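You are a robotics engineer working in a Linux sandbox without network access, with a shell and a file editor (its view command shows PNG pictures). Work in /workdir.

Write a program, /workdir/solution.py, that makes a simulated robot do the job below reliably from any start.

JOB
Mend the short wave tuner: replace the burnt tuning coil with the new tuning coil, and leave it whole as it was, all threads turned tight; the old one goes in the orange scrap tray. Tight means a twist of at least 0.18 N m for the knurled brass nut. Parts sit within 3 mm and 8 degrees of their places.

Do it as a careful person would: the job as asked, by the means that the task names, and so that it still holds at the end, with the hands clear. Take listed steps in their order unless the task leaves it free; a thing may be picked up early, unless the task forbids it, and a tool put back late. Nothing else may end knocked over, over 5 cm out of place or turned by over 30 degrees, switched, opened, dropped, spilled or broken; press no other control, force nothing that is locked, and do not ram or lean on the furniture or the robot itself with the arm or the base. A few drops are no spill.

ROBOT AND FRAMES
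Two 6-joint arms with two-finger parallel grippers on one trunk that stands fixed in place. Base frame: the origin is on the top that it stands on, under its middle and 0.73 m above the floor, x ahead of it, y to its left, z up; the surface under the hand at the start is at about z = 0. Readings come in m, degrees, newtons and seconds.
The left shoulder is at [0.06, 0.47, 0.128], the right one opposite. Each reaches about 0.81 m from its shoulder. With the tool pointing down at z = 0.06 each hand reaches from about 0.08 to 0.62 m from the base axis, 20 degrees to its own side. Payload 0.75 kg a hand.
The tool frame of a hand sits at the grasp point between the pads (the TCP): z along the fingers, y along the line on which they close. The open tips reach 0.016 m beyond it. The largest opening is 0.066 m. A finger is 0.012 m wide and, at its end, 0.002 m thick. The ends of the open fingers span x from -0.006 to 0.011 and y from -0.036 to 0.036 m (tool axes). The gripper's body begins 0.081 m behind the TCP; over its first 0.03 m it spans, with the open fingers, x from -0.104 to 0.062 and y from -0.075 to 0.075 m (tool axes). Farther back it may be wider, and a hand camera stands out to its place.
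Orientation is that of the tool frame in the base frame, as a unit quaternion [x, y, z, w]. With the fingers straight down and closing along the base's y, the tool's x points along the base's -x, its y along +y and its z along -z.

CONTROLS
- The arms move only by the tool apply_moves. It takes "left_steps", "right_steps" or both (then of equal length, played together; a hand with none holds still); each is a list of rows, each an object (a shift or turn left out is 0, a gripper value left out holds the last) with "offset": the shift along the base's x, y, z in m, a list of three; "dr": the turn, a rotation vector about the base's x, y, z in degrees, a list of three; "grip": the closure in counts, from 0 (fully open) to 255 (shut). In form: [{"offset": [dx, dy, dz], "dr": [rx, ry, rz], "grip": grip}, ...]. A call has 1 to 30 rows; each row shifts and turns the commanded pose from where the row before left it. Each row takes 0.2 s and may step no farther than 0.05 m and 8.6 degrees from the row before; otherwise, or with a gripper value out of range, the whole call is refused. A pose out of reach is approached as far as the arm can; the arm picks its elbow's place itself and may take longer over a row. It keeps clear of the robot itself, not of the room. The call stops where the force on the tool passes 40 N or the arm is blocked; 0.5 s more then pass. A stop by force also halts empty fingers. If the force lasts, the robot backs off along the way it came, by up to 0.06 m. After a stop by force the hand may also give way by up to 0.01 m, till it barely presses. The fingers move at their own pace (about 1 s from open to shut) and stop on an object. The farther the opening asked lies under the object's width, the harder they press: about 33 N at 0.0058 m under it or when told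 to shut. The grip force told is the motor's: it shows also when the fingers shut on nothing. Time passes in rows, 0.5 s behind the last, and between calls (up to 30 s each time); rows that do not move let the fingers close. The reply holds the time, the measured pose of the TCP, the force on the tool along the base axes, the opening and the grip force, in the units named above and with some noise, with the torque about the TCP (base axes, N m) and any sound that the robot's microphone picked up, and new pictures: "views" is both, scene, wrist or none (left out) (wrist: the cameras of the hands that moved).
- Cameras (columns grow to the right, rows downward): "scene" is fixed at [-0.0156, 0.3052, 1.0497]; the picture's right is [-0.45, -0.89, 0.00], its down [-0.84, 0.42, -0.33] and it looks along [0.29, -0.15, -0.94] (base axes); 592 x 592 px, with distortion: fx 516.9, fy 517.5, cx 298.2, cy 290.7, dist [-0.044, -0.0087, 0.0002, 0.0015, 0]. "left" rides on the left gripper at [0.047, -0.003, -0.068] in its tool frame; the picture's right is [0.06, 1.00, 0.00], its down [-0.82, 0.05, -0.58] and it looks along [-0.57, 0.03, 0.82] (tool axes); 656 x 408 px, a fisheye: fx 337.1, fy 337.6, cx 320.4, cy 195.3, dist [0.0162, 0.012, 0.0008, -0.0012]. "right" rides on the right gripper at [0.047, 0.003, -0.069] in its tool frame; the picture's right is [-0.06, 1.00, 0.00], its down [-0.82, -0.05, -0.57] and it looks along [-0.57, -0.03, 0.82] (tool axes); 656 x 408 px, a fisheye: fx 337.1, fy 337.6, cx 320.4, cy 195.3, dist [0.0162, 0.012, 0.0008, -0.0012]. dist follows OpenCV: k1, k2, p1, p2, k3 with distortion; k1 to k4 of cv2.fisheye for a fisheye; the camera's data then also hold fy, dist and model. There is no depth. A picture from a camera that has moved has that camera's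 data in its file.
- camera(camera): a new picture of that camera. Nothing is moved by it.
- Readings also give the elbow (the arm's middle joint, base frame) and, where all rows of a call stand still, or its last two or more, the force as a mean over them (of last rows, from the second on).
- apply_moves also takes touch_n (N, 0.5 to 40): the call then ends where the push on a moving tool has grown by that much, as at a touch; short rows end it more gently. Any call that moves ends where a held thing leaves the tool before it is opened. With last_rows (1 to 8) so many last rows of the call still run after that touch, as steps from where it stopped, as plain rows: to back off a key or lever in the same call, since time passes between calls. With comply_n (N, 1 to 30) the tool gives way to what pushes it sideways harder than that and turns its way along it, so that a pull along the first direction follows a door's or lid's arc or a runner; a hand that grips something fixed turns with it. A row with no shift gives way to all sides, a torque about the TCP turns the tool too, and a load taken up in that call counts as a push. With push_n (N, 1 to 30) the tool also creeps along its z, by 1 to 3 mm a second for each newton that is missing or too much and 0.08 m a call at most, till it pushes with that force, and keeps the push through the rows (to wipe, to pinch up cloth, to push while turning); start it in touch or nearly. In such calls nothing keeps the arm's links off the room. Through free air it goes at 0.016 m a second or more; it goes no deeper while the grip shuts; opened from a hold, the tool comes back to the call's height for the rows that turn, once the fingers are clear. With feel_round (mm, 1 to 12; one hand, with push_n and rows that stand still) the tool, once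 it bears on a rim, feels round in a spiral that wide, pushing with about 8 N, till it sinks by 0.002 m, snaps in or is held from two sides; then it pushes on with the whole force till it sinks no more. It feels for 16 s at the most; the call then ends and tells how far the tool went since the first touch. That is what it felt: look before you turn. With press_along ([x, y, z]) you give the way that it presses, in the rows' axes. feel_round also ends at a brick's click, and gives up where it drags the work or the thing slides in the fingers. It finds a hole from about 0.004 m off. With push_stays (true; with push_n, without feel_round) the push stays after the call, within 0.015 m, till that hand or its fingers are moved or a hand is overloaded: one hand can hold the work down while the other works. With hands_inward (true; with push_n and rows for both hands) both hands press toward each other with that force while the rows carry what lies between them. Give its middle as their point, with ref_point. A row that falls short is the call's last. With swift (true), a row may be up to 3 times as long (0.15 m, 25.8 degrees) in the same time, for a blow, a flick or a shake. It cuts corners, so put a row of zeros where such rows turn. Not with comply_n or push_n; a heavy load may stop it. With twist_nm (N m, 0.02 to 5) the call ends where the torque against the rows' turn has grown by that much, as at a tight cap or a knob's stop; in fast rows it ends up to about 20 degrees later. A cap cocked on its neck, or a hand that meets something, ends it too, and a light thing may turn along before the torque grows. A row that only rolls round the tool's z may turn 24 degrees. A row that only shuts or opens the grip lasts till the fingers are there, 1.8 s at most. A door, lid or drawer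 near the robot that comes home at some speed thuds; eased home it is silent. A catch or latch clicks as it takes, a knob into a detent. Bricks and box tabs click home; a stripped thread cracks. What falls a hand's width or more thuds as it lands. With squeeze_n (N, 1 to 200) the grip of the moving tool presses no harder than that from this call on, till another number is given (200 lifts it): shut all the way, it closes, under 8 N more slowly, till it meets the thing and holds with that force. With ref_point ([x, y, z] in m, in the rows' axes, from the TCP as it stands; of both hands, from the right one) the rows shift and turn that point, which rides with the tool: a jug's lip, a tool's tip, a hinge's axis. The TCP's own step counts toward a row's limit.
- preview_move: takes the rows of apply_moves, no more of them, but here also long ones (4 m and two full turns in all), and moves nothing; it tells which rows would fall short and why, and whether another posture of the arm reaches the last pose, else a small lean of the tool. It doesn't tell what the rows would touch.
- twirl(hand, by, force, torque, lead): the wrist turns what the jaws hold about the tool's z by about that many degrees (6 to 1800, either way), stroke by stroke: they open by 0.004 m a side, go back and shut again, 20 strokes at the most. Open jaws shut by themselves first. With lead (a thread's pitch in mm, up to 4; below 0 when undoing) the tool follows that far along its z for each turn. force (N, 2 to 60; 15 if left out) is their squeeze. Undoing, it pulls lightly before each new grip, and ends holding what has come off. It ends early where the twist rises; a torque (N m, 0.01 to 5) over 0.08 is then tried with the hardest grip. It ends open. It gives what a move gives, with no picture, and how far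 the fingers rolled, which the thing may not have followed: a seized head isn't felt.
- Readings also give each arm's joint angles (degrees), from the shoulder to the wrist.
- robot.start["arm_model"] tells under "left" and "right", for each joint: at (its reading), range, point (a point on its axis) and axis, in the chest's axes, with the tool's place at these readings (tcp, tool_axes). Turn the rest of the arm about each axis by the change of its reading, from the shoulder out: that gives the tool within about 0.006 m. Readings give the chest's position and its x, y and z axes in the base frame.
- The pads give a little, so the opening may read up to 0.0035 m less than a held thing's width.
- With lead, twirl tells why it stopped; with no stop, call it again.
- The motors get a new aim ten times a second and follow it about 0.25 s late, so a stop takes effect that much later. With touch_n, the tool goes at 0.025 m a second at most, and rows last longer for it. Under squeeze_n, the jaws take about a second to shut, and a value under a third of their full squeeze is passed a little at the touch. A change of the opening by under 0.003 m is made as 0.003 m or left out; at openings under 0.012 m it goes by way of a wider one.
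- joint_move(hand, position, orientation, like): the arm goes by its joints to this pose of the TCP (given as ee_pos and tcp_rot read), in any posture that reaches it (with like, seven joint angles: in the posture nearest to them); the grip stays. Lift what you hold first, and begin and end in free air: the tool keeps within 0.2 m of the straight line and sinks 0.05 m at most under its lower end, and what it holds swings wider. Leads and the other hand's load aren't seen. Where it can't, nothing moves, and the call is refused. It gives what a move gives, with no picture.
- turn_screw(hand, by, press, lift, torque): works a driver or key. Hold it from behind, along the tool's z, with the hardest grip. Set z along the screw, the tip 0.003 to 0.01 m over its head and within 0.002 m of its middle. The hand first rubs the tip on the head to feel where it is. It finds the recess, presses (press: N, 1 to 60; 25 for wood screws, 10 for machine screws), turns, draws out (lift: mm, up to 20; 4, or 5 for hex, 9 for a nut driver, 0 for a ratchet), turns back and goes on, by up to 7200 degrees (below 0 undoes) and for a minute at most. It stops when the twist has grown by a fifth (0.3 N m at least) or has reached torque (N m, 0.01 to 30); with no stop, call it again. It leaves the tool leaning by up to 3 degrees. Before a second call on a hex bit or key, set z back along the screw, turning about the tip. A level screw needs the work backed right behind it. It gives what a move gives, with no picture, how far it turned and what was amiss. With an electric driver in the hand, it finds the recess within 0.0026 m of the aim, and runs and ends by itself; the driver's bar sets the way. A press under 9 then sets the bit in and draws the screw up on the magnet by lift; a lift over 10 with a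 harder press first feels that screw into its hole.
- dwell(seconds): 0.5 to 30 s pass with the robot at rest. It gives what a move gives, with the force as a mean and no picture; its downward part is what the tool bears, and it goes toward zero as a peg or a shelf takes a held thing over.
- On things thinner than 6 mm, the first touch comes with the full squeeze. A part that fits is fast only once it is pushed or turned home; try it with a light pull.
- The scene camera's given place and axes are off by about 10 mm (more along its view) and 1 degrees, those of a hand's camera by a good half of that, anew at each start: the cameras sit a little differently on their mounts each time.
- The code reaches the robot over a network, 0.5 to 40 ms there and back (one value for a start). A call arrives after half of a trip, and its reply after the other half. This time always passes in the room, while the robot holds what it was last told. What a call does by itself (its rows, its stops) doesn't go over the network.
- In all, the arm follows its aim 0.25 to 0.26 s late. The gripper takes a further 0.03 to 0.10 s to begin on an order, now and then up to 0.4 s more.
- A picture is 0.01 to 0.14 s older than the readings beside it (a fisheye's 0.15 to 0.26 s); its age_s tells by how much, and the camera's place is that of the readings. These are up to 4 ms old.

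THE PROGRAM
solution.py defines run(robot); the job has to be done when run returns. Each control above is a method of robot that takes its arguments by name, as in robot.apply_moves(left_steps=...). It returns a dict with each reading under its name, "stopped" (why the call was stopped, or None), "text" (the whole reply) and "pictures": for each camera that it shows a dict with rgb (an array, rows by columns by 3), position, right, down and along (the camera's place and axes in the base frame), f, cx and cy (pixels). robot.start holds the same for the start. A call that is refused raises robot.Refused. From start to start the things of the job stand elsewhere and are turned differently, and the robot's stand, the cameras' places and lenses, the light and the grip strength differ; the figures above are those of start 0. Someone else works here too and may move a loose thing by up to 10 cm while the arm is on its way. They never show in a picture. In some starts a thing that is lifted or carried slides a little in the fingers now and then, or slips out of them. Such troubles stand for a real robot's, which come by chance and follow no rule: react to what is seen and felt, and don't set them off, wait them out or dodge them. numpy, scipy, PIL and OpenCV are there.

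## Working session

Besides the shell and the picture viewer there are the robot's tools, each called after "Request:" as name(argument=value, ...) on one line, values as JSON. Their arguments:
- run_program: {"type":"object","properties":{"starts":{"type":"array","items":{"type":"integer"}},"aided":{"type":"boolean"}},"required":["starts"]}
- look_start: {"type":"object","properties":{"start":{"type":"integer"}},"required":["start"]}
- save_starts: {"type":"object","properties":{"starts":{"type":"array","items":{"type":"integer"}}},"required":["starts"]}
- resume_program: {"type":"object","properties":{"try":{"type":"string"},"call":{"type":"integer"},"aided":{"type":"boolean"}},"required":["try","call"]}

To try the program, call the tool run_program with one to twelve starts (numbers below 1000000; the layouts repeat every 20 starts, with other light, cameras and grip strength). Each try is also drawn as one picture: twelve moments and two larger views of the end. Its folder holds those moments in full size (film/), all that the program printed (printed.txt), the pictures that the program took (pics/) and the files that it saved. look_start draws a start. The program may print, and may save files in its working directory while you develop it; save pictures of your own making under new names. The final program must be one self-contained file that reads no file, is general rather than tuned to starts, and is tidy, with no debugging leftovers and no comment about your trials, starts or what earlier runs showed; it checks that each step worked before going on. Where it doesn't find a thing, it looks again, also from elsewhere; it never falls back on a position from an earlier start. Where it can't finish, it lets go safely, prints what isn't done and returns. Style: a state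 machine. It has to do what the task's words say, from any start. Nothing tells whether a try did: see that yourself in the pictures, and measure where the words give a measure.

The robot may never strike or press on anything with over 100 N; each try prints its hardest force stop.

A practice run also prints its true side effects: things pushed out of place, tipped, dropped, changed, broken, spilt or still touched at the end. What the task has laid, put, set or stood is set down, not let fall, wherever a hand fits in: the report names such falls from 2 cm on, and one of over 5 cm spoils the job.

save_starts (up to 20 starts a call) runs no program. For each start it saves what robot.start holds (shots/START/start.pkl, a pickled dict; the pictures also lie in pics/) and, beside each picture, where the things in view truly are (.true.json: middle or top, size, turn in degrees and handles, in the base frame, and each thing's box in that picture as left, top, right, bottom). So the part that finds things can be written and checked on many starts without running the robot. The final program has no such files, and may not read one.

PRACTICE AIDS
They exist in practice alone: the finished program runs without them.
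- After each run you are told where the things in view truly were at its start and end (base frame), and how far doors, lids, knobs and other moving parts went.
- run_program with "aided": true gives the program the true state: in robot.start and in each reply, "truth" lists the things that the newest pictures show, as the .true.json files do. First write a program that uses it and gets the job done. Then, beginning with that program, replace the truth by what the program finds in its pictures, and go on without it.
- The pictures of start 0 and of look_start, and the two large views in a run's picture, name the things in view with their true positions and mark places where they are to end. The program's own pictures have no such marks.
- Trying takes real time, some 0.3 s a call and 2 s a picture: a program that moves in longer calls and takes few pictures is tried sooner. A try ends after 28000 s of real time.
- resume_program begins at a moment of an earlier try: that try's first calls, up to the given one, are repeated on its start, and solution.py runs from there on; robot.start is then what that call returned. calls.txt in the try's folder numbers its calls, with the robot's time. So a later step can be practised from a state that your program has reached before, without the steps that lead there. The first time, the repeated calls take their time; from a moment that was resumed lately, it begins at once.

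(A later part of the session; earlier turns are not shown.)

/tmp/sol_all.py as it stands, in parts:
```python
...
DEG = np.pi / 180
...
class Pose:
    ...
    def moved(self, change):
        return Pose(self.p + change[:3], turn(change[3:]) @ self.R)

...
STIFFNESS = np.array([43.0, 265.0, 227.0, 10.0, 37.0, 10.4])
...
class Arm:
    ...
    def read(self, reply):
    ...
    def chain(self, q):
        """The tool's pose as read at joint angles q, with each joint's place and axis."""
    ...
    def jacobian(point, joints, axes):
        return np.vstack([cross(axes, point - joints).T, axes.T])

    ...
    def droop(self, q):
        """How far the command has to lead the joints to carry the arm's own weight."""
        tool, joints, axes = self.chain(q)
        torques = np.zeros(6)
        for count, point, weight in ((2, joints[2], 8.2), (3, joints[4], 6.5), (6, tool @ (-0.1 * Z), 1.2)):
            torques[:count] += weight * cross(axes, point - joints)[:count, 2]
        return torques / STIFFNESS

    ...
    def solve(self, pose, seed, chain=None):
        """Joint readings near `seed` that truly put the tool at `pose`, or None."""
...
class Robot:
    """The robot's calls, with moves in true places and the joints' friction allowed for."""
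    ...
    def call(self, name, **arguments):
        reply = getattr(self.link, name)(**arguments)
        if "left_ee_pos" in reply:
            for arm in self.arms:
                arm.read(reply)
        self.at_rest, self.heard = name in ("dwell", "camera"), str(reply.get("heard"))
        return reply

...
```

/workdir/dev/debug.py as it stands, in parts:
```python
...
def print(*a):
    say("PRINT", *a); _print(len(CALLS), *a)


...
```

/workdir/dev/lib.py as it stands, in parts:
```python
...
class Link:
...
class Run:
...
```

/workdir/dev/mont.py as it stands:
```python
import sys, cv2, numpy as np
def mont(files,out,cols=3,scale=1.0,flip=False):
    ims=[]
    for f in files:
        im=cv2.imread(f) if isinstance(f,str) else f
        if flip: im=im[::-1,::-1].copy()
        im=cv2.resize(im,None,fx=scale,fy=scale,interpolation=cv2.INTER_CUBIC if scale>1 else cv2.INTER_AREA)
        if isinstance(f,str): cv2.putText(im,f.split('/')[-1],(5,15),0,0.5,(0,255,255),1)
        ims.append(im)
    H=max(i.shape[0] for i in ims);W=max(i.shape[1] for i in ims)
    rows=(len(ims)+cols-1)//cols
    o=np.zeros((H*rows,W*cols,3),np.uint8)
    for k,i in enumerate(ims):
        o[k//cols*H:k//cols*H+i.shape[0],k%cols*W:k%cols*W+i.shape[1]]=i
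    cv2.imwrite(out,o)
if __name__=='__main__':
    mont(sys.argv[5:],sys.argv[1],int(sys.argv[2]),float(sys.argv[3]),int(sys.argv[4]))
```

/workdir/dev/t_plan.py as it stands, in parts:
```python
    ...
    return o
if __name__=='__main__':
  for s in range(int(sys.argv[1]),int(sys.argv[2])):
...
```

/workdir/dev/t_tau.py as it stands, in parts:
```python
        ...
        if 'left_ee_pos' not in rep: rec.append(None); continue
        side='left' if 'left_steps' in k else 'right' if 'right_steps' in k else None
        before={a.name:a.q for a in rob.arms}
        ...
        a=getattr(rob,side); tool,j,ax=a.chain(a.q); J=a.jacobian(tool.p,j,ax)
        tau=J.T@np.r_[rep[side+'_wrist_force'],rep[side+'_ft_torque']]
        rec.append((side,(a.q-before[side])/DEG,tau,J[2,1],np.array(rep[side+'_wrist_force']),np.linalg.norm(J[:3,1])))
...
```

```bash
cd /workdir/dev; python3 t_tau.py 018_start2 | cut -c1-200; cd ..; L(){ awk -v a=$2 -v b=$3 '$1>=a && $1<=b' runs/$1/log.txt | grep -v "^ *[0-9]* view" | cut -c1-150; }; L 018_start2 440 600 | grep -v "roll 0.7" | head -120
```

```text
018_start2
left 0 5 [-0.08 -0.07  0.07] 5 [-0.08  0.    0.13]
left 1 6 [-0.34  0.35  0.7 ] 6 [-0.09 -0.02  0.66]
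left 2 7 [-1.26 -0.69 -0.17] 4 [0.91 1.35 1.85]
left 3 2 [-0.05  0.06  0.16] 4 [-0.07 -0.01  0.05]
left 4 5 [-0.73 -0.41 -0.21] 7 [-0.5   0.57  1.09]
left 5 3 [-0.03 -0.03 -0.02] 4 [-0.02  0.03  0.06]
right 0 16 [-0.81  0.05  0.25] 22 [-0.27  0.    0.45]
right 1 29 [-0.97 -0.49  1.23] 33 [-0.3   0.44  1.32]
right 2 52 [-1.44 -0.8  -0.38] 48 [0.58 1.07 1.96]
right 3 9 [-0.12 -0.04  0.11] 6 [-0.12  0.09  1.71]
right 4 52 [-0.25  0.15  1.39] 50 [-1.21 -0.24  0.11]
right 5 33 [-0.08 -0.05 -0.03] 40 [0.01 0.05 0.08]
89 5.0 False r [0.3mm -6.3N fz-6.8] [1.4mm 0.4N fz0.9] [0.3mm -7.4N fz-7.3]
101 5.0 False r [0.5mm 1.1N fz1.7] [0.1mm -6.5N fz-6.4]
111 5.0 False r [0.1mm -5.8N fz-6.0] [1.2mm -4.4N fz-3.9] [0.0mm -10.2N fz-10.3]
124 5.0 False r [0.1mm 0.2N fz0.4] [0.3mm -0.1N fz0.0]
136 5.0 True r [0.2mm -2.3N fz-2.4] [2.4mm 0.1N fz0.5] [2.2mm 0.1N fz0.6]
137 6.0 False r [0.5mm -3.1N fz-3.0]
140 6.0 False r [4.7mm -0.4N fz0.1] [0.2mm -0.3N fz-0.1] [0.2mm -1.7N fz-1.7]
142 6.0 True r [3.6mm -2.0N fz-1.9] [3.0mm -0.1N fz0.6]
152 -8.1 False r [-0.1mm 5.1N fz5.3] [-0.2mm 7.8N fz8.3]
172 6.0 False r [-0.1mm -1.0N fz-1.2] [0.3mm -0.7N fz-0.7]
174 -8.9 False r [0.2mm 1.4N fz1.5] [-0.4mm 4.0N fz4.1]
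189 6.0 False r [-0.2mm -0.4N fz-0.4] [0.3mm -1.8N fz-1.9]
191 -6.0 False r [-0.0mm 6.0N fz6.1] [0.0mm 5.8N fz5.7]
207 6.0 False r [0.1mm -2.0N fz-2.3] [1.6mm -1.0N fz-1.2] [0.2mm -3.0N fz-3.2]
210 -6.7 False r [-0.3mm 0.8N fz0.8] [-0.2mm 3.9N fz3.8] [-0.4mm 2.4N fz2.5]
230 6.0 False r [1.4mm 1.1N fz1.0] [0.6mm -0.6N fz-0.8] [2.9mm 0.1N fz0.0] [1.4mm -0.7N fz-0.9] [0.6mm -3.2N fz-3.5]
234 -9.1 False r [-0.3mm 1.1N fz0.9] [-1.5mm 0.9N fz0.9] [-1.4mm 2.4N fz2.6] [-1.0mm 4.1N fz4.0]
252 6.0 True r [-0.1mm -0.8N fz-0.9] [3.9mm 0.1N fz0.1] [0.4mm -1.3N fz-1.3] [3.8mm 0.9N fz0.9]
263 -10.0 False r [-2.2mm 2.9N fz3.2] [-0.1mm 7.7N fz7.8] [-1.5mm 8.5N fz8.7] [-0.0mm 10.9N fz10.9]
279 -12.0 False r [-0.9mm 4.7N fz5.0] [-0.9mm 6.0N fz6.8] [-0.4mm 9.1N fz9.8]
322 6.0 True r [0.3mm -0.3N fz-0.5] [0.3mm -0.5N fz-0.5] [3.2mm -2.9N fz-2.7] [1.2mm -4.4N fz-4.3] [1.7mm -3.7N fz-3.7]
332 -8.1 False r [-1.1mm 12.1N fz11.7] [-0.6mm 16.5N fz15.9]
358 6.0 True r [0.1mm -1.5N fz-1.7] [2.0mm 0.3N fz-0.8]
379 -7.0 True r [-1.7mm 0.3N fz-0.1] [-1.1mm 0.5N fz0.7] [-2.6mm 0.9N fz0.7] [-2.5mm 0.3N fz0.2]
384 -11.8 False r [-2.7mm 0.4N fz0.5] [-1.4mm 2.2N fz2.3] [-0.0mm 6.5N fz6.7] [-0.2mm 7.1N fz7.2]
414 -12.0 False r [-1.3mm -0.5N fz-0.5] [-0.4mm 3.2N fz3.5] [-5.3mm 0.6N fz0.6] [-0.1mm 2.5N fz2.5] [-0.0mm 5.3N fz5.3]
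442 6.0 False r [-0.2mm -1.0N fz-1.2] [0.4mm -0.6N fz-1.1]
445 6.0 False r [2.0mm -0.3N fz-1.0] [3.1mm 0.2N fz-0.6] [1.7mm -0.0N fz-0.7]
447 6.0 True r [2.9mm 0.0N fz-0.6] [3.9mm -0.4N fz-1.0]
457 -9.0 False r [-0.7mm 3.7N fz3.7] [0.0mm 4.0N fz4.0]
473 6.0 False r [0.4mm -0.2N fz-0.4] [0.3mm -1.7N fz-1.8]
474 6.0 True r [5.7mm 0.3N fz-0.1]
485 -12.1 False r [-1.4mm 0.9N fz1.0] [-0.7mm 1.4N fz1.5] [-1.4mm 4.6N fz5.1]
501 6.0 False r [0.3mm 1.3N fz0.7] [0.6mm 0.6N fz0.1]
505 6.0 True r [0.6mm -0.7N fz-1.0] [0.7mm -1.9N fz-2.4] [5.0mm -0.5N fz-1.1] [1.0mm -0.6N fz-1.3]
515 -10.2 False r [-0.1mm 4.5N fz4.5] [-0.3mm 4.8N fz4.9]
533 6.0 True r [0.3mm 0.7N fz0.1] [1.7mm 0.7N fz0.0] [2.1mm -0.5N fz-1.3] [0.6mm -0.4N fz-0.9] [2.0mm -0.0N fz-0.5] [3.5mm -0.5N fz-1.1]
550 -6.7 False r [-1.4mm -1.9N fz-1.8] [-2.8mm -0.6N fz-0.8] [-0.1mm 0.8N fz0.8] [-0.6mm 1.9N fz1.8]
559 -6.8 True r [-0.2mm 0.5N fz0.6] [-3.2mm -0.4N fz-0.4]
562 -7.5 False r [0.1mm 2.4N fz2.2] [-0.1mm 9.1N fz9.3]
580 6.0 False r [0.2mm -0.4N fz-1.0] [0.5mm -1.9N fz-2.5]
582 6.0 True r [1.3mm -1.2N fz-1.8] [4.5mm -0.5N fz-1.6]
587 6.0 True r [1.1mm -1.6N fz-1.5] [1.5mm -2.4N fz-2.5]
593 6.0 True r [4.4mm -1.8N fz-1.7] [0.5mm -2.1N fz-2.2] [2.1mm -0.9N fz-0.9]
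598 6.0 True r [0.2mm -2.2N fz-2.3] [3.8mm -1.7N fz-1.3]
605 6.0 True r [0.3mm -2.6N fz-2.6] [3.2mm -1.0N fz-0.5] [2.6mm -1.3N fz-1.2]
 440 gripped r w 52.8 F [0.4 0.3 1.1] tw 0.01 load [ 112.7 -100.3   81.1]
 442   feel 6.0 False 2 r w 52.8 F [ 3.2  1.7 -1.1] tw -0.05 load [ 112.3 -100.    81.1]
 442 PRINT Trouble in putting the can back: the can does not come free
 442 STATE recover
 445   feel 6.0 False 3 r w 52.8 F [ 4.9  3.2 -0.7] tw 0.04 load [ 112.1 -100.    86. ]
 445 PRINT Trouble in getting the hands free and finding what is lost: the can does not come free
 445 STATE recover
 447   feel 6.0 True 2 r w 52.8 F [ 5.3  4.3 -1. ] tw 0.01 load [ 111.5 -100.1   92.1]
 450   check r w 52.8 F [ 0.4 -0.3 -2.7] tw 0.02 load [ 110.6 -101.1  125. ]
 450   hold True 8 39/0.41 change [-0.4 -0.4 -2.  -0.7 -0.7 -0. ] err [-0.9 -4.3  1. ] tilt 0/1
 454   check r w 52.8 F [-2.3 -0.4  0. ] tw -0.02 load [ 114.2 -100.9  127.4]
 454   hold True 8 48/0.52 change [ 0.1 -0.  -0.1  0.3  0.6 -0. ] err [-1.9 -5.3  0.5] tilt 1/0
 457   feel -9.0 False 2 r w 52.9 F [-1.9 -0.3  4. ] tw 0.09 load [ 114.7 -101.    82.8]
 457 lowered 0.8 r w 52.9 F [-1.9 -0.3  4. ] tw 0.09 load [ 114.7 -101.    82.8]
 458   exert [0. 0. 0.] r w 52.8 F [1.3 1.9 0.3] tw -0.00 load [ 114.7 -101.    82.9]
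 460 STATE put_on_can
 463   see can 92/0.72 [ 460.9 -144.5   81.6]  err [-0.  -4.6 -0.4] tilt 0/0
 463 plan can ('right', 0, array([39.3, 36.4, 66.2,  0.8, 77. , 43.4]))
 466   see can 92/0.74 [ 460.3 -144.1   82.3]  err [-0.7 -4.3  0.3] tilt 0/0
 470   settle True 3
 471 gripped r w 52.6 F [-3.6 -3.7 -0.7] tw 0.05 load [116.2 -99.9  82.2]
 473   feel 6.0 False 2 r w 52.6 F [ 1.2  1.3 -1.8] tw 0.08 load [ 116.5 -100.4   83.9]
 473 PRINT Trouble in putting the can back: the can does not come free
 473 STATE recover
 474   feel 6.0 True 1 r w 52.6 F [ 3.1  2.7 -0.1] tw -0.03 load [118.1 -98.9  89.6]
 477   check r w 52.6 F [-0.5 -0.7 -2.7] tw -0.03 load [ 116.6 -100.1  126.3]
 477   hold True 8 43/0.45 change [ 1.2 -0.1 -0.3 -0.   0.1 -0. ] err [-1.5 -4.2  0.7] tilt 0/0
 481   check r w 52.6 F [ 6.2  5.  -0.4] tw -0.02 load [ 114.1 -100.5  124.1]
 481   hold True 8 50/0.52 change [ 0.1 -0.  -0.2  0.1  0.6 -0. ] err [-1.4 -4.9  1.3] tilt 1/0
 485   feel -12.1 False 3 r w 52.6 F [-3.  -2.2  5.1] tw 0.05 load [113.9 -99.9  82.7]
 485 lowered 0.7 r w 52.6 F [-3.  -2.2  5.1] tw 0.05 load [113.9 -99.9  82.7]
 486   exert [0. 0. 0.] r w 52.6 F [-0.8 -0.2 -0.8] tw 0.02 load [114.  -99.9  82.8]
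 488 STATE put_on_can
 491   see can 93/0.72 [ 460.1 -143.9   81.1]  err [-0.8 -5.  -0.9] tilt 0/0
 491 plan can ('right', 0, array([39.4, 36.3, 66.3,  0.7, 76.8, 43.2]))
 494   see can 91/0.73 [ 459.5 -143.6   82. ]  err [-1.3 -5.   0. ] tilt 1/0
 498   settle True 3
 499 gripped r w 51.7 F [1.  1.8 4.7] tw 0.03 load [114.1 -99.7  81.8]
 501   feel 6.0 False 2 r w 51.7 F [5.2 4.3 0.1] tw -0.05 load [113.6 -99.9  82. ]
 501 PRINT Trouble in putting the can back: the can does not come free
 501 STATE recover
 505   feel 6.0 True 4 r w 51.7 F [ 4.9  3.9 -1.3] tw 0.01 load [ 114.3 -100.6   88. ]
 508   check r w 51.7 F [-0.5 -2.5 -2.3] tw -0.04 load [ 112.8 -101.3  123.3]
 508   hold True 8 43/0.45 change [ 0.1 -0.5 -1.  -0.5  0.3  0. ] err [-1.4 -4.7  1.2] tilt 0/0
 512   check r w 51.7 F [-1.  -0.8  0.1] tw -0.01 load [ 115.  -100.2  125. ]
 512   hold True 8 47/0.49 change [ 0.1 -0.  -0.2  0.2  0.6 -0. ] err [-1.3 -5.6  1.2] tilt 1/0
 515   feel -10.2 False 2 r w 51.7 F [-2.8 -1.   4.9] tw 0.04 load [ 113.6 -100.2   82.7]
 515 lowered 0.7 r w 51.7 F [-2.8 -1.   4.9] tw 0.04 load [ 113.6 -100.2   82.7]
 516   exert [0. 0. 0.] r w 51.7 F [ 0.2  1.2 -0.6] tw 0.03 load [ 113.5 -100.7   82.7]
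 518 STATE put_on_can
 521   see can 92/0.72 [ 460.1 -145.    81.7]  err [-1.  -5.1 -0.3] tilt 0/0
 521 plan can ('right', 0, array([39.2, 36.3, 66.4,  1. , 77. , 13. ]))
 524   see can 91/0.73 [ 459.6 -144.4   82.4]  err [-1.3 -4.6  0.4] tilt 0/0
 526   settle True 1
 527 gripped r w 51.7 F [ 0.  -0.3  1.4] tw 0.03 load [ 114.1 -100.2   80.8]
 533   feel 6.0 True 6 r w 51.7 F [ 4.4  3.9 -1.1] tw 0.00 load [ 112.7 -100.4   88. ]
 536   check r w 51.7 F [-0.6 -0.8 -3.1] tw -0.04 load [ 114.3 -100.8  121.5]
 536   hold True 8 44/0.47 change [ 0.4 -0.4 -2.2 -0.1  0.7 -0. ] err [-2.  -5.   0.7] tilt 1/0
 539   check r w 51.7 F [-3.  -4.2 -3.5] tw -0.04 load [ 32.6  -2.1 223.2]
 539   hold True 8 59/0.62 change [-0.4  0.   0.5 -0.4 -0.3  0. ] err [-0.3 -4.4  1.7] tilt 1/1
 539   tuner True 1 82/0.98 rod moved in view [-0.7 -0.2  0.6] err [-1.8 -2.9  0. ] tilt 0/0
 543   check r w 51.7 F [2.7 3.5 1.8] tw 0.05 load [ -0.8  -0.8 140.6]
 543   hold True 8 55/0.58 change [ 0.2 -0.1 -0.2 -0.1  0.1  0. ] err [-1.7 -4.3  0.8] tilt 1/1
 546   settle True 2
 550   feel -6.7 False 4 r w 51.7 F [-3.  -4.5  1.8] tw -0.05 load [  0.5   0.3 142.6]
 550   check r w 51.7 F [-3.  -4.5  1.8] tw -0.05 load [  0.5   0.3 142.6]
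 557   settle False 6
 559   feel -6.8 True 2 r w 51.7 F [-2.6 -3.2 -0.4] tw -0.03 load [ -0.2  -1.8 138.1]
 559   check r w 51.7 F [-2.6 -3.2 -0.4] tw -0.03 load [ -0.2  -1.8 138.1]
 562   feel -7.5 False 2 r w 51.7 F [2.4 2.4 9.3] tw 0.01 load [  0.4  -0.1 128.3]
 562 lowered 0.3 r w 51.7 F [2.4 2.4 9.3] tw 0.01 load [  0.4  -0.1 128.3]
 563   exert [0. 0. 0.] r w 51.7 F [ 0.   0.1 -0.9] tw 0.03 load [  0.4  -0.1 128.4]
 565 STATE put_on_can
 568   tuner True 1 130/0.90 rod moved in view [ 0.7 -0.2 -0.4] err [-0.1 -3.4  0. ] tilt 0/0
 568   see can 79/0.62 [345.1 -44.4 129.1] rod err [ 0.1 -4.6  1.1] tilt 0/0
 568 STATE lay_on_nut
 571   see nut 60/0.82 [239.2 -44.4  19.1]  err [ 0.3 -1.2 -4.4] tilt 2/0
 571 plan nut ('right', 0, array([67. , 27. , 90.3,  1.3, 59.6, 26.4]))
 575   see nut 56/0.78 [238.3 -45.   22. ]  err [-0.7 -1.7 -1.5] tilt 2/0
 577   settle True 1
 578 gripped r w 25.1 F [0.5 0.3 4.3] tw -0.02 load [-105.9   -1.7   20.9]
 580   feel 6.0 False 2 r w 25.1 F [ 0.   2.6 -2.5] tw -0.01 load [-106.2   -3.5   21.1]
 580 PRINT Trouble in putting the nut on the rod: the nut does not come free
 580 STATE recover
 582   feel 6.0 True 2 r w 25.1 F [ 2.6  4.2 -1.6] tw -0.03 load [-105.9   -1.7   26.9]
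 585   check r w 25.1 F [ 0.5 -0.7 -3.1] tw 0.06 load [-105.    -1.8   67. ]
 585   hold True 3 51/0.91 change [ 0.8  0.  -3.   0.5  1.7 -0. ] err [-0.9 -2.8  0.5] tilt 1/0
 585 PRINT Trouble in getting the hands free and finding what is lost: the right hand cannot put the nut down as it holds it
 585 STATE recover
 587   feel 6.0 True 2 r w 25.1 F [ 0.4  0.  -2.5] tw 0.01 load [-105.4   -1.7   75.7]
 590   check r w 25.1 F [ 0.2  0.2 -2.4] tw 0.03 load [-105.2   -0.9  117. ]
 590   hold True 3 54/0.96 change [-0.1  0.   0.2  0.1  0.4 -0. ] err [-0.4 -3.3  1.3] tilt 2/1
 590 PRINT Trouble in getting the hands free and finding what is lost: the right hand cannot put the nut down as it holds it
 590 STATE recover
 593   feel 6.0 True 3 r w 25.1 F [ 0.4  1.6 -0.9] tw -0.04 load [-105.    -0.3  124.2]
 596   check r w 25.1 F [-0.1 -0.8 -3. ] tw -0.02 load [-105.2   -0.5  163.7]
 596   hold True 3 53/0.95 change [ 0.  -0.  -0.1  0.2  0.  -0. ] err [-0.5 -3.   1.2] tilt 2/1
 596 PRINT Trouble in getting the hands free and finding what is lost: the right hand cannot put the nut down as it holds it
 596 STATE recover
 598   feel 6.0 True 2 r w 25.1 F [ 1.   3.1 -1.3] tw -0.06 load [-104.5    1.   171.1]
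```

```bash
cd /workdir; L(){ awk -v a=$2 -v b=$3 '$1>=a && $1<=b' runs/$1/log.txt | grep -v "^ *[0-9]* view" | cut -c1-150; }; L 018_start5 452 700 | grep -v "tuner True" | awk '/roll 0.7/{n++; if(n%3) next} {print}' | cut -c1-110 | head -130
```

```text
 452   feel -6.5 True 2 r w 25.1 F [-0.9 -1.4  3.6] tw -0.12 load [ -0.2  -0.9 148.3]
 452   check r w 25.1 F [-0.9 -1.4  3.6] tw -0.12 load [ -0.2  -0.9 148.3]
 454   feel -7.8 False 2 r w 25.1 F [-3.9 -3.9  7. ] tw 0.00 load [ -0.1  -0.9 148.2]
 454 lowered 1.7 r w 25.1 F [-3.9 -3.9  7. ] tw 0.00 load [ -0.1  -0.9 148.2]
 455   exert [0. 0. 0.] r w 25.1 F [-0.2 -0.9 -4.6] tw 0.02 load [ -0.2  -0.8 148.3]
 457 STATE lay_on_nut
 461   see nut 57/0.78 [340.3 -93.2 147.9] rod err [-3.7 -1.2  1.4] tilt 0/0
 461 STATE tighten_nut
 461 plan nut ('right', 0, array([52.2, 22.6, 73.1,  2.8, 83.6,  3.8]))
 465   see nut 62/0.86 [340.2 -93.2 148. ] rod err [-3.8 -1.1  1.5] tilt 0/0
 467   settle True 1
 468 gripped r w 25.1 F [1.7 0.  3.9] tw 0.03 load [  0.6  -0.3 146.9]
 469   exert [0. 0. 0.] r w 25.1 F [1.  1.3 0.9] tw 0.03 load [  0.6  -0.2 147. ]
 471   roll -148.9 r w 40.2 F [-2.3 -2.8 -0.9] tw -0.06 tool [ -0.2  -1.3 155.5]
 473   see nut 66/0.90 [340.3 -93.  147.6] rod err [-3.7 -0.9  1.1] tilt 1/0
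 477   settle False 4
 478 gripped r w 23.7 F [ 0.5 -0.1 -0.4] tw 0.03 load [ -2.1  -0.5 148.7]
 479   exert [-0. -0. -1.] r w 23.7 F [-1.5 -2.1  0.3] tw -0.01 load [ -2.   -0.8 148.7]
 481   roll 288.9 r w 23.7 F [-1.8 -4.2  0.8] tw 0.09 load [  0.1  -2.7 147.9]
 481   check r w 23.7 F [-1.8 -4.2  0.8] tw 0.09 load [  0.1  -2.7 147.9]
 482   exert [0. 0. 0.] r w 23.7 F [-1.1 -1.5  0.6] tw -0.06 load [  0.   -2.7 147.9]
 484   roll -289.1 r w 40.6 F [-2.6 -2.4 -1.7] tw -0.03 tool [  0.4  -2.5 156.1]
 486   see nut 65/0.90 [340.4 -93.2 146.6] rod err [-3.5 -1.3  1.1] tilt 1/0
 489   settle True 3
 490 gripped r w 25.3 F [ 0.5 -0.9  0.6] tw 0.03 load [  0.3   0.1 146.4]
 491   exert [-0. -0. -1.] r w 25.3 F [-1.2 -1.   1.1] tw 0.01 load [  0.3   0.1 146.4]
 493   roll 289.5 r w 25.3 F [0.7 1.  1.4] tw 0.07 load [  0.1   0.4 145.3]
 493   check r w 25.3 F [0.7 1.  1.4] tw 0.07 load [  0.1   0.4 145.3]
 494   exert [0. 0. 0.] r w 25.3 F [-0.2  1.7  0.2] tw 0.06 load [  0.    0.4 145.3]
 496   roll -290.0 r w 40.3 F [-0.8 -0.8 -1. ] tw -0.05 tool [  0.1  -0.5 152. ]
 498   see nut 67/0.92 [340.4 -93.2 145.9] rod err [-3.6 -1.2  0.4] tilt 0/0
 498   settle True 0
 499 gripped r w 24.2 F [-1.3 -1.6 -0.1] tw -0.05 load [ -0.1  -0.  145.3]
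 500   exert [-0. -0. -1.] r w 23.8 F [-1.  -1.5 -0.5] tw -0.04 load [  0.3   0.  145.3]
 502   roll 289.6 r w 23.7 F [0.7 2.2 1.3] tw 0.06 load [  0.    0.1 143.8]
 502   check r w 23.7 F [0.7 2.2 1.3] tw 0.06 load [  0.    0.1 143.8]
 503   exert [0. 0. 0.] r w 23.7 F [0.1 1.3 1. ] tw 0.03 load [  0.    0.1 143.8]
 505   roll -289.8 r w 40.6 F [-1.1 -2.  -0.5] tw -0.07 tool [ -0.5  -0.8 150.5]
 507   see nut 62/0.86 [340.2 -93.4 144.9] rod err [-3.8 -1.3  0.4] tilt 0/0
 511   settle True 4
 512 gripped r w 25.3 F [0.1 1.3 0.4] tw -0.00 load [  0.4   0.3 144.7]
 513   exert [-0. -0. -1.] r w 25.3 F [-0.8 -2.3  3.8] tw -0.01 load [  0.4   0.3 144.7]
 515   roll 289.9 r w 25.3 F [-1.1 -0.7  2.3] tw 0.05 load [  0.5   0.3 143.9]
 515   check r w 25.3 F [-1.1 -0.7  2.3] tw 0.05 load [  0.5   0.3 143.9]
 516   exert [0. 0. 0.] r w 25.3 F [0.8 1.3 3.2] tw -0.01 load [  0.3   0.3 143.8]
 518   roll -289.5 r w 40.2 F [-1.6 -1.3 -1.9] tw -0.04 tool [ -0.7  -0.6 149.2]
 520   see nut 68/0.93 [340.1 -93.2 144.3] rod err [-3.9 -1.1  0.8] tilt 1/0
 521   settle True 1
 522 gripped r w 24.2 F [-3.  -3.5 -0.3] tw 0.05 load [  1.    0.2 144.9]
 523   exert [-0. -0. -1.] r w 23.8 F [-1.2 -0.8  3.4] tw 0.01 load [  1.5   0.4 144.9]
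 525   roll 289.0 r w 23.7 F [0.5 0.8 3.8] tw 0.09 load [  0.6   0.9 143.7]
 525   check r w 23.7 F [0.5 0.8 3.8] tw 0.09 load [  0.6   0.9 143.7]
 526   exert [0. 0. 0.] r w 23.7 F [0.4 0.1 2.6] tw 0.04 load [  0.6   0.9 143.7]
 528   roll -289.8 r w 39.7 F [-0.6  0.5 -0.1] tw -0.04 tool [  0.4   0.3 149.5]
 530   see nut 61/0.84 [340.6 -93.  143.2] rod err [-3.3 -1.1  0.7] tilt 1/0
 530   settle True 0
 531 gripped r w 25.3 F [-1.2 -2.9  0.1] tw -0.04 load [ -0.   -0.2 142.6]
 532   exert [-0. -0. -1.] r w 25.3 F [-1.6 -0.6  1.4] tw 0.01 load [ -0.1  -0.3 142.5]
 534   roll 289.6 r w 25.1 F [0.  0.2 2.1] tw 0.04 load [ -0.   -0.4 141.5]
 534   check r w 25.1 F [0.  0.2 2.1] tw 0.04 load [ -0.   -0.4 141.5]
 535   exert [0. 0. 0.] r w 25.1 F [-0.7 -1.8  1. ] tw -0.02 load [ -0.   -0.4 141.5]
 537   roll -290.2 r w 40.2 F [-2.7 -3.3 -1. ] tw -0.06 tool [ -0.4  -1.2 148.1]
 539   see nut 67/0.93 [340.5 -93.1 142.2] rod err [-3.5 -1.1  0.7] tilt 0/0
 543   settle True 4
 544 gripped r w 24.5 F [-0.6 -0.9  0.3] tw -0.02 load [  0.6   0.3 141.5]
 545   exert [-0. -0. -1.] r w 24.3 F [-0.4 -1.8  3.1] tw 0.03 load [  0.8   0.3 141.5]
 547   roll 289.3 r w 23.7 F [ 1.1 -0.5  1.3] tw 0.08 load [  0.1   1.  139.8]
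 547   check r w 23.7 F [ 1.1 -0.5  1.3] tw 0.08 load [  0.1   1.  139.8]
 548   exert [0. 0. 0.] r w 23.7 F [-1.3 -0.8  2.5] tw 0.02 load [  0.2   1.1 139.8]
 550   roll -289.8 r w 39.7 F [-0.5 -1.7 -1.6] tw -0.07 tool [ -0.7   1.  145.5]
 552   see nut 68/0.94 [340.5 -93.1 141.4] rod err [-3.5 -1.1 -0.1] tilt 1/0
 553   settle True 1
 554 gripped r w 25.3 F [-4.  -3.4 -0.5] tw -0.04 load [  0.8   0.3 141.9]
 555   exert [-0. -0. -1.] r w 25.3 F [-0.8  0.   2.2] tw -0.06 load [  0.8   0.3 141.8]
 556 !! ['stopped in row 25 (right hand): the torque grew by the amount asked; the commanded pose is now the m
 556   roll 290.7 r w 25.1 F [0.6 0.4 1. ] tw -0.18 load [  0.2  -0.  141.7]
 556   check r w 25.1 F [0.6 0.4 1. ] tw -0.18 load [  0.2  -0.  141.7]
 557   exert [-0. -0. -3.] r w 25.1 F [ 0.3 -0.3  3. ] tw -0.03 load [  0.2   0.  141.6]
 560   roll 0.7 r w 25.0 F [ 0.9 -0.3  3.8] tw 0.15 load [  0.2   0.1 141.6]
 563   roll 0.7 r w 24.6 F [-1.4 -2.   0.2] tw -0.01 load [  0.2   0.1 141.5]
 566   roll 0.7 r w 24.3 F [ 0.2 -0.6  3.8] tw 0.05 load [  0.1  -0.1 141.5]
 569   roll 0.7 r w 24.2 F [-0.7 -2.7  1.4] tw 0.10 load [ -0.1  -0.4 141.5]
 572   roll 0.7 r w 23.8 F [-0.4 -2.3  1.2] tw 0.05 load [ -0.1  -0.3 141.5]
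 575   roll 0.7 r w 23.7 F [0.8 0.4 0.7] tw 0.14 load [  0.1   0.  141.4]
 578   roll 0.7 r w 23.7 F [ 0.6 -1.1  0.4] tw 0.22 load [  0.1   0.  141.5]
 580   exert [0. 0. 0.] r w 23.7 F [-1.3 -1.9 -4.8] tw 0.03 load [ -0.    0.1 141.5]
 582   roll -132.7 r w 40.6 F [-3.2 -3.6 -2.1] tw -0.02 tool [ -2.3   3.3 159.2]
 584   see nut 62/0.86 [340.5 -93.1 141.2] rod err [-3.5 -1.1  0.7] tilt 1/0
 584 PRINT Trouble in screwing the nut tight: the nut is not where it was
 584 STATE recover
 586 STATE tighten_nut
 586 plan nut ('right', 0, array([52.2, 22.6, 74.2,  2.7, 82.4,  4. ]))
 591   see nut 64/0.86 [339.4 -93.5 141.4] rod err [-4.6 -1.5  0.9] tilt 1/0
 596   settle True 4
 597 gripped r w 25.3 F [-0.5  1.5  2.9] tw -0.00 load [  1.1  -0.2 141.2]
 598   exert [0. 0. 0.] r w 25.3 F [ 0.2 -0.7 -2.4] tw 0.06 load [  0.9  -0.1 141.2]
 600   roll -148.9 r w 40.2 F [-2.3 -2.5 -0.6] tw -0.08 tool [ -2.    0.9 153. ]
 602   see nut 65/0.90 [340.4 -93.3 141.4] rod err [-3.6 -1.2  0.9] tilt 1/0
 606   settle False 4
 607 gripped r w 23.7 F [ 0.4 -2.4  2. ] tw 0.09 load [ -2.1  -0.4 146.2]
 608   exert [-0. -0. -1.] r w 23.7 F [-1.1 -2.3  0.5] tw 0.04 load [ -2.   -0.6 146.2]
 609 !! ['stopped in row 3 (right hand): the torque grew by the amount asked; the commanded pose is now the me
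 609   roll 290.2 r w 23.7 F [ 0.1 -0.2 -1.3] tw -0.30 load [ -1.7  -0.1 146.4]
 609   check r w 23.7 F [ 0.1 -0.2 -1.3] tw -0.30 load [ -1.7  -0.1 146.4]
 610   exert [-0. -0. -3.] r w 23.5 F [ 0.5  2.1 10.4] tw -0.10 load [ -1.7  -0.3 146.2]
 612   roll 0.7 r w 23.5 F [0.6 1.1 9.9] tw 0.25 load [ -1.7  -0.2 146. ]
 615   roll 0.7 r w 23.5 F [1.8 2.2 8.7] tw 0.36 load [ -1.6  -0.  146. ]
 616 PRINT The nut took 0.30 N m after 6.0 turns.
 617   exert [0. 0. 0.] r w 23.5 F [1.  1.5 2.9] tw -0.19 load [ -1.6  -0.1 146. ]
 619 STATE check_work
 623   see nut 61/0.84 [338.2 -93.7 141.6] rod err [-5.8 -1.7  1.1] tilt 1/0
 624 PRINT The tuner is mended.
```

```bash
cd /workdir/dev; cat > t_aim.py <<'EOF'
from lib import *
def replay(name):
    r=Run(name); rob=Robot(Link(r.d['start'])); out=[]
    for i,(n,k,rep) in enumerate(r.calls):
        if 'left_ee_pos' not in rep: continue
        side='left' if 'left_steps' in k else 'right' if 'right_steps' in k else None
        before={a.name:(a.q,a.aim) for a in rob.arms}
        for a in rob.arms: a.read(rep)
        if side is None: continue
        a=getattr(rob,side); pose=a.chain(a.aim)[0]; aim=a.aim
        for row in k[side+'_steps']:
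            if 'offset' in row:
                pose=pose.moved(np.r_[row['offset'],np.array(row['dr'])*DEG]); aim=a.solve(pose,aim,a.chain)
        a.aim=a.q if rep['stopped'] else aim
        tool,j,ax=a.chain(a.q); J=a.jacobian(tool.p,j,ax)
        tau=J.T@np.r_[rep[side+'_wrist_force'],rep[side+'_ft_torque']]
        out.append(dict(i=i+1,side=side,dq=(a.q-before[side][0])/DEG,daim=(a.aim-before[side][1])/DEG,slack=(a.aim-a.q-a.droop(a.q))/DEG,tau=tau,rate=J[2],F=np.array(rep[side+'_wrist_force']),rows=len(k[side+'_steps']),stopped=bool(rep['stopped']),grip='grip' in k[side+'_steps'][0],q=a.q/DEG,droop=a.droop(a.q)/DEG,text=rep['text']))
    return out
if __name__=='__main__':
    lo,hi=int(sys.argv[2]),int(sys.argv[3])
    for x in replay(sys.argv[1]):
        if lo<=x['i']<=hi:
            print(x['i'],x['side'][0],'G' if x['grip'] else 'S' if x['stopped'] else ' ',f"rows{x['rows']:2d}",' | '.join(f"aim{x['daim'][j]:+6.2f} dq{x['dq'][j]:+6.2f} sl{x['slack'][j]:+5.2f} tau/K{x['tau'][j]/STIFFNESS[j]/DEG:+5.2f}" for j in (1,2)),f"Fz{x['F'][2]:+5.1f}")
EOF
python3 t_aim.py 018_start5 195 240; python3 t_aim.py 018_start5 553 612 | awk '$1<561 || $1>577'; python3 - <<'EOF'
import sys; sys.path.insert(0,'/workdir/dev')
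from lib import *
r=Run('018_start5'); print(r.calls[555][2]['text'][:600]); print(r.calls[555][2]['stopped'])
EOF
```

```text
195 r   rows 7 aim+12.44 dq+11.48 sl+1.00 tau/K+0.03 | aim-32.39 dq-32.16 sl-1.34 tau/K+0.30 Fz -1.1
198 r   rows 4 aim +1.82 dq +1.95 sl+0.91 tau/K-0.16 | aim +8.04 dq +6.88 sl-0.17 tau/K-0.13 Fz +1.7
201 r   rows 6 aim +1.19 dq +1.14 sl+0.92 tau/K-0.18 | aim +6.51 dq +6.40 sl-0.09 tau/K-0.22 Fz +1.9
202 r   rows 3 aim -0.03 dq +0.08 sl+0.82 tau/K-0.04 | aim +0.53 dq +0.45 sl-0.01 tau/K-0.05 Fz +0.5
203 r   rows 3 aim +0.00 dq -0.00 sl+0.82 tau/K-0.05 | aim -0.06 dq +0.27 sl-0.34 tau/K-0.11 Fz +0.4
204 r   rows 3 aim -0.00 dq +0.09 sl+0.73 tau/K+0.05 | aim -0.91 dq -0.32 sl-0.92 tau/K+0.26 Fz -0.5
205 r G rows 1 aim +0.00 dq +0.03 sl+0.71 tau/K-0.02 | aim +0.00 dq -0.08 sl-0.84 tau/K+0.18 Fz +0.4
206 r   rows 3 aim -1.15 dq -0.02 sl-0.42 tau/K+0.14 | aim +0.00 dq -0.20 sl-0.63 tau/K+0.19 Fz -1.3
207 r   rows 3 aim -0.30 dq -0.01 sl-0.71 tau/K+0.09 | aim +0.00 dq -0.04 sl-0.60 tau/K-0.05 Fz -0.7
208 r   rows 3 aim +1.82 dq +0.13 sl+0.98 tau/K-0.29 | aim +0.00 dq +0.04 sl-0.64 tau/K+0.14 Fz +3.0
209 r   rows 3 aim +0.30 dq +0.00 sl+1.28 tau/K-0.44 | aim +0.00 dq +0.00 sl-0.64 tau/K+0.09 Fz +4.5
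210 r   rows 2 aim -0.95 dq +0.07 sl+0.26 tau/K+0.13 | aim +0.08 dq -0.11 sl-0.45 tau/K+0.28 Fz -1.2
211 r G rows 1 aim +0.00 dq +0.00 sl+0.26 tau/K+0.12 | aim +0.00 dq -0.03 sl-0.43 tau/K+0.24 Fz -1.2
212 r   rows 6 aim -1.66 dq -1.00 sl-0.41 tau/K+0.29 | aim -7.20 dq -6.38 sl-1.24 tau/K+0.19 Fz -2.9
213 l   rows 3 aim +1.32 dq +1.04 sl+0.61 tau/K+0.04 | aim -0.96 dq -0.32 sl-0.44 tau/K+0.29 Fz -1.3
214 r   rows 4 aim -1.36 dq -1.18 sl-0.38 tau/K+0.18 | aim -7.76 dq -7.81 sl-1.18 tau/K+0.12 Fz -1.8
217 r   rows 4 aim +2.17 dq +0.84 sl+0.98 tau/K-0.05 | aim +8.59 dq +7.77 sl-0.21 tau/K-0.03 Fz +0.6
220 r   rows 6 aim +1.24 dq +1.21 sl+1.03 tau/K-0.19 | aim +6.55 dq +6.37 sl-0.14 tau/K-0.22 Fz +1.9
221 r   rows 3 aim -0.07 dq +0.22 sl+0.74 tau/K-0.12 | aim +0.69 dq +0.73 sl-0.18 tau/K-0.17 Fz +1.2
222 r   rows 3 aim -0.00 dq +0.15 sl+0.60 tau/K+0.11 | aim -1.22 dq -0.91 sl-0.48 tau/K+0.41 Fz -1.1
223 r   rows 3 aim +0.00 dq +0.00 sl+0.59 tau/K-0.18 | aim +0.77 dq +0.50 sl-0.21 tau/K-0.24 Fz +1.8
224 r G rows 1 aim +0.00 dq -0.02 sl+0.61 tau/K-0.37 | aim +0.00 dq +0.07 sl-0.28 tau/K-0.37 Fz +3.4
225 r   rows 3 aim -1.20 dq +0.04 sl-0.63 tau/K+0.07 | aim +0.00 dq -0.04 sl-0.24 tau/K-0.27 Fz -0.7
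226 r   rows 3 aim -0.30 dq -0.21 sl-0.72 tau/K+0.10 | aim -0.00 dq +0.05 sl-0.29 tau/K-0.22 Fz -1.2
227 r   rows 3 aim -0.30 dq -0.56 sl-0.47 tau/K+0.01 | aim -0.00 dq +0.03 sl-0.32 tau/K-0.31 Fz -0.1
228 r   rows10 aim +0.82 dq -0.68 sl+1.02 tau/K+0.11 | aim-18.06 dq-16.97 sl-1.40 tau/K+0.33 Fz -2.0
231 r   rows12 aim +4.02 dq +4.65 sl+0.46 tau/K+0.01 | aim+13.76 dq+11.93 sl+0.43 tau/K+0.04 Fz +0.1
234 r   rows 7 aim +1.71 dq +1.75 sl+0.44 tau/K-0.10 | aim +5.41 dq +5.09 sl+0.60 tau/K-0.08 Fz +1.0
235 r   rows 3 aim +0.43 dq +0.02 sl+0.85 tau/K-0.26 | aim +0.00 dq +0.46 sl+0.14 tau/K-0.03 Fz +2.6
236 r   rows 3 aim +0.29 dq +0.02 sl+1.12 tau/K-0.51 | aim +0.00 dq +0.01 sl+0.13 tau/K-0.35 Fz +5.1
237 r   rows 2 aim -1.01 dq -0.00 sl+0.11 tau/K+0.17 | aim -0.36 dq -0.02 sl-0.20 tau/K+0.25 Fz -1.4
238 r G rows 1 aim +0.00 dq +0.02 sl+0.09 tau/K+0.16 | aim +0.00 dq -0.04 sl-0.16 tau/K+0.25 Fz -1.3
239 r   rows 6 aim -2.74 dq -1.96 sl-0.70 tau/K+0.24 | aim -5.49 dq -5.12 sl-0.52 tau/K+0.13 Fz -2.3
240 r   rows 5 aim -4.55 dq -4.51 sl-0.79 tau/K+0.25 | aim -8.63 dq -8.77 sl-0.37 tau/K+0.15 Fz -2.4
553 r   rows 3 aim -0.00 dq +0.01 sl+0.06 tau/K+0.04 | aim -0.78 dq -0.32 sl-0.22 tau/K+0.11 Fz -0.4
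554 r G rows 1 aim +0.00 dq +0.01 sl+0.06 tau/K+0.01 | aim +0.00 dq -0.34 sl+0.12 tau/K+0.32 Fz -0.5
555 r   rows 4 aim +0.50 dq +0.01 sl+0.55 tau/K-0.25 | aim +0.48 dq +0.00 sl+0.60 tau/K-0.17 Fz +2.2
556 r S rows30 aim +0.20 dq -0.32 sl+1.07 tau/K-0.08 | aim +0.51 dq +0.53 sl+0.58 tau/K-0.09 Fz +1.0
557 r   rows 4 aim +0.10 dq +0.01 sl+1.16 tau/K-0.26 | aim +0.08 dq +0.00 sl+0.66 tau/K-0.17 Fz +3.0
558 r   rows 1 aim -0.00 dq -0.03 sl+1.20 tau/K-0.25 | aim +0.00 dq +0.05 sl+0.61 tau/K-0.21 Fz +2.8
559 r   rows 1 aim -0.00 dq -0.01 sl+1.21 tau/K-0.32 | aim +0.00 dq +0.02 sl+0.59 tau/K-0.27 Fz +3.5
560 r   rows 1 aim -0.00 dq +0.01 sl+1.19 tau/K-0.35 | aim +0.00 dq -0.02 sl+0.61 tau/K-0.27 Fz +3.8
578 r   rows 1 aim -0.00 dq -0.01 sl+1.25 tau/K-0.04 | aim +0.00 dq +0.01 sl+0.48 tau/K+0.00 Fz +0.4
579 r   rows 1 aim -0.00 dq -0.01 sl+1.26 tau/K-0.06 | aim +0.00 dq +0.00 sl+0.48 tau/K+0.09 Fz +0.3
580 r   rows 2 aim -0.99 dq +0.05 sl+0.23 tau/K+0.50 | aim -0.43 dq -0.08 sl+0.13 tau/K+0.53 Fz -4.8
581 r G rows 1 aim +0.00 dq -0.01 sl+0.24 tau/K+0.10 | aim +0.00 dq -0.36 sl+0.49 tau/K+0.10 Fz -0.9
582 r   rows 7 aim +0.00 dq +0.18 sl+0.06 tau/K+0.17 | aim -0.00 dq -1.95 sl+2.44 tau/K+0.42 Fz -2.1
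585 r G rows 1 aim +0.00 dq +0.02 sl+0.01 tau/K+0.03 | aim +0.00 dq -0.05 sl+2.54 tau/K+0.11 Fz -0.4
586 r   rows 6 aim +0.67 dq +1.04 sl-0.34 tau/K+0.16 | aim-11.23 dq-11.79 sl+3.09 tau/K+0.36 Fz -2.4
587 l   rows 3 aim +1.29 dq +0.98 sl+0.68 tau/K+0.06 | aim -0.85 dq -0.22 sl-0.22 tau/K+0.27 Fz -1.7
588 r   rows24 aim -0.98 dq -1.35 sl-0.03 tau/K+0.06 | aim +6.20 dq +8.02 sl+1.35 tau/K-0.18 Fz -0.2
589 r G rows 1 aim +0.00 dq -0.05 sl+0.02 tau/K+0.01 | aim +0.00 dq +0.05 sl+1.30 tau/K-0.06 Fz -0.2
592 r   rows 6 aim +1.49 dq +0.07 sl+1.46 tau/K-0.10 | aim +4.52 dq +4.83 sl+1.00 tau/K-0.09 Fz +1.2
593 r   rows 3 aim -0.24 dq +0.05 sl+1.18 tau/K-0.12 | aim +1.35 dq +1.06 sl+1.28 tau/K-0.15 Fz +1.3
594 r   rows 3 aim +0.00 dq -0.00 sl+1.18 tau/K-0.01 | aim +0.14 dq +0.66 sl+0.76 tau/K-0.15 Fz +0.3
595 r   rows 3 aim -0.00 dq -0.01 sl+1.19 tau/K+0.00 | aim -1.21 dq -0.86 sl+0.41 tau/K+0.24 Fz -0.1
596 r   rows 3 aim +0.00 dq +0.02 sl+1.17 tau/K-0.09 | aim +1.18 dq +0.43 sl+1.15 tau/K-0.15 Fz +1.1
597 r G rows 1 aim +0.00 dq +0.01 sl+1.16 tau/K-0.28 | aim +0.00 dq +0.09 sl+1.06 tau/K-0.26 Fz +2.9
598 r   rows 2 aim -0.57 dq -0.00 sl+0.60 tau/K+0.25 | aim -0.40 dq +0.01 sl+0.65 tau/K+0.22 Fz -2.4
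599 r G rows 1 aim +0.00 dq -0.02 sl+0.62 tau/K+0.04 | aim +0.00 dq +0.00 sl+0.65 tau/K+0.01 Fz -0.3
600 r   rows 8 aim +0.00 dq +0.57 sl+0.06 tau/K+0.04 | aim -0.00 dq -1.76 sl+2.40 tau/K+0.24 Fz -0.6
603 r   rows 3 aim +0.00 dq +0.05 sl-0.02 tau/K+0.04 | aim -0.52 dq -0.39 sl+2.34 tau/K+0.27 Fz -0.7
604 r   rows 3 aim +0.00 dq +0.01 sl-0.03 tau/K+0.05 | aim +0.08 dq -0.02 sl+2.44 tau/K+0.22 Fz -0.6
605 r   rows 3 aim +0.00 dq +0.22 sl-0.24 tau/K+0.05 | aim +0.32 dq -0.11 sl+2.86 tau/K+0.24 Fz -0.7
606 r   rows 3 aim +0.06 dq -0.04 sl-0.14 tau/K-0.09 | aim -0.18 dq +0.01 sl+2.67 tau/K+0.04 Fz +0.9
607 r G rows 1 aim +0.00 dq +0.04 sl-0.18 tau/K-0.19 | aim +0.00 dq +0.04 sl+2.63 tau/K-0.03 Fz +2.0
608 r   rows 4 aim +0.98 dq +0.45 sl+0.35 tau/K-0.11 | aim -0.69 dq -0.72 sl+2.66 tau/K+0.05 Fz +0.5
609 r S rows30 aim +0.92 dq +0.17 sl+1.10 tau/K+0.14 | aim -2.38 dq -0.30 sl+0.58 tau/K+0.12 Fz -1.3
610 r   rows 4 aim +0.11 dq -0.49 sl+1.69 tau/K-1.04 | aim +1.70 dq +0.80 sl+1.48 tau/K-0.88 Fz+10.4
611 r   rows 1 aim -0.00 dq +0.00 sl+1.69 tau/K-0.97 | aim +0.00 dq +0.01 sl+1.47 tau/K-0.82 Fz +9.5
612 r   rows 1 aim -0.00 dq -0.02 sl+1.71 tau/K-0.99 | aim +0.00 dq +0.06 sl+1.42 tau/K-0.80 Fz +9.9
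time_s: 833.3
left_ee_pos: [0.2836, 0.4011, 0.2009]
left_tcp_rot: [0.166, 0.986, 0.009, 0.023]
left_wrist_force: [-0.4, -0.1, 0.6]
left_ft_torque: [-0.01, 0.0, -0.01]
left_gripper_width: 0.0467
left_grasp_force: 0.1
left_joint angles: [18.2, -25.1, 0.0, 119.8, -1.4, 83.0, -0.7]
left_elbow: [-0.01, 0.4932, 0.425]
right_ee_pos: [0.3411, -0.0923, 0.1475]
right_tcp_rot: [-0.639, 0.768, 0.025, 0.009]
right_wrist_force: [0.6, 0.4, 1.0]
right_ft_torque: [0.01, 0.16, -0.17]
right_gripper_width: 0.0251
right_grasp_force: 33.0
right_joint angles: [52.2, 22.0, 0.0, 75.1, 2.6, 81.3, -27.7]
right_elbow: [0
stopped in row 25 (right hand): the torque grew by the amount asked; the commanded pose is now the measured one
```

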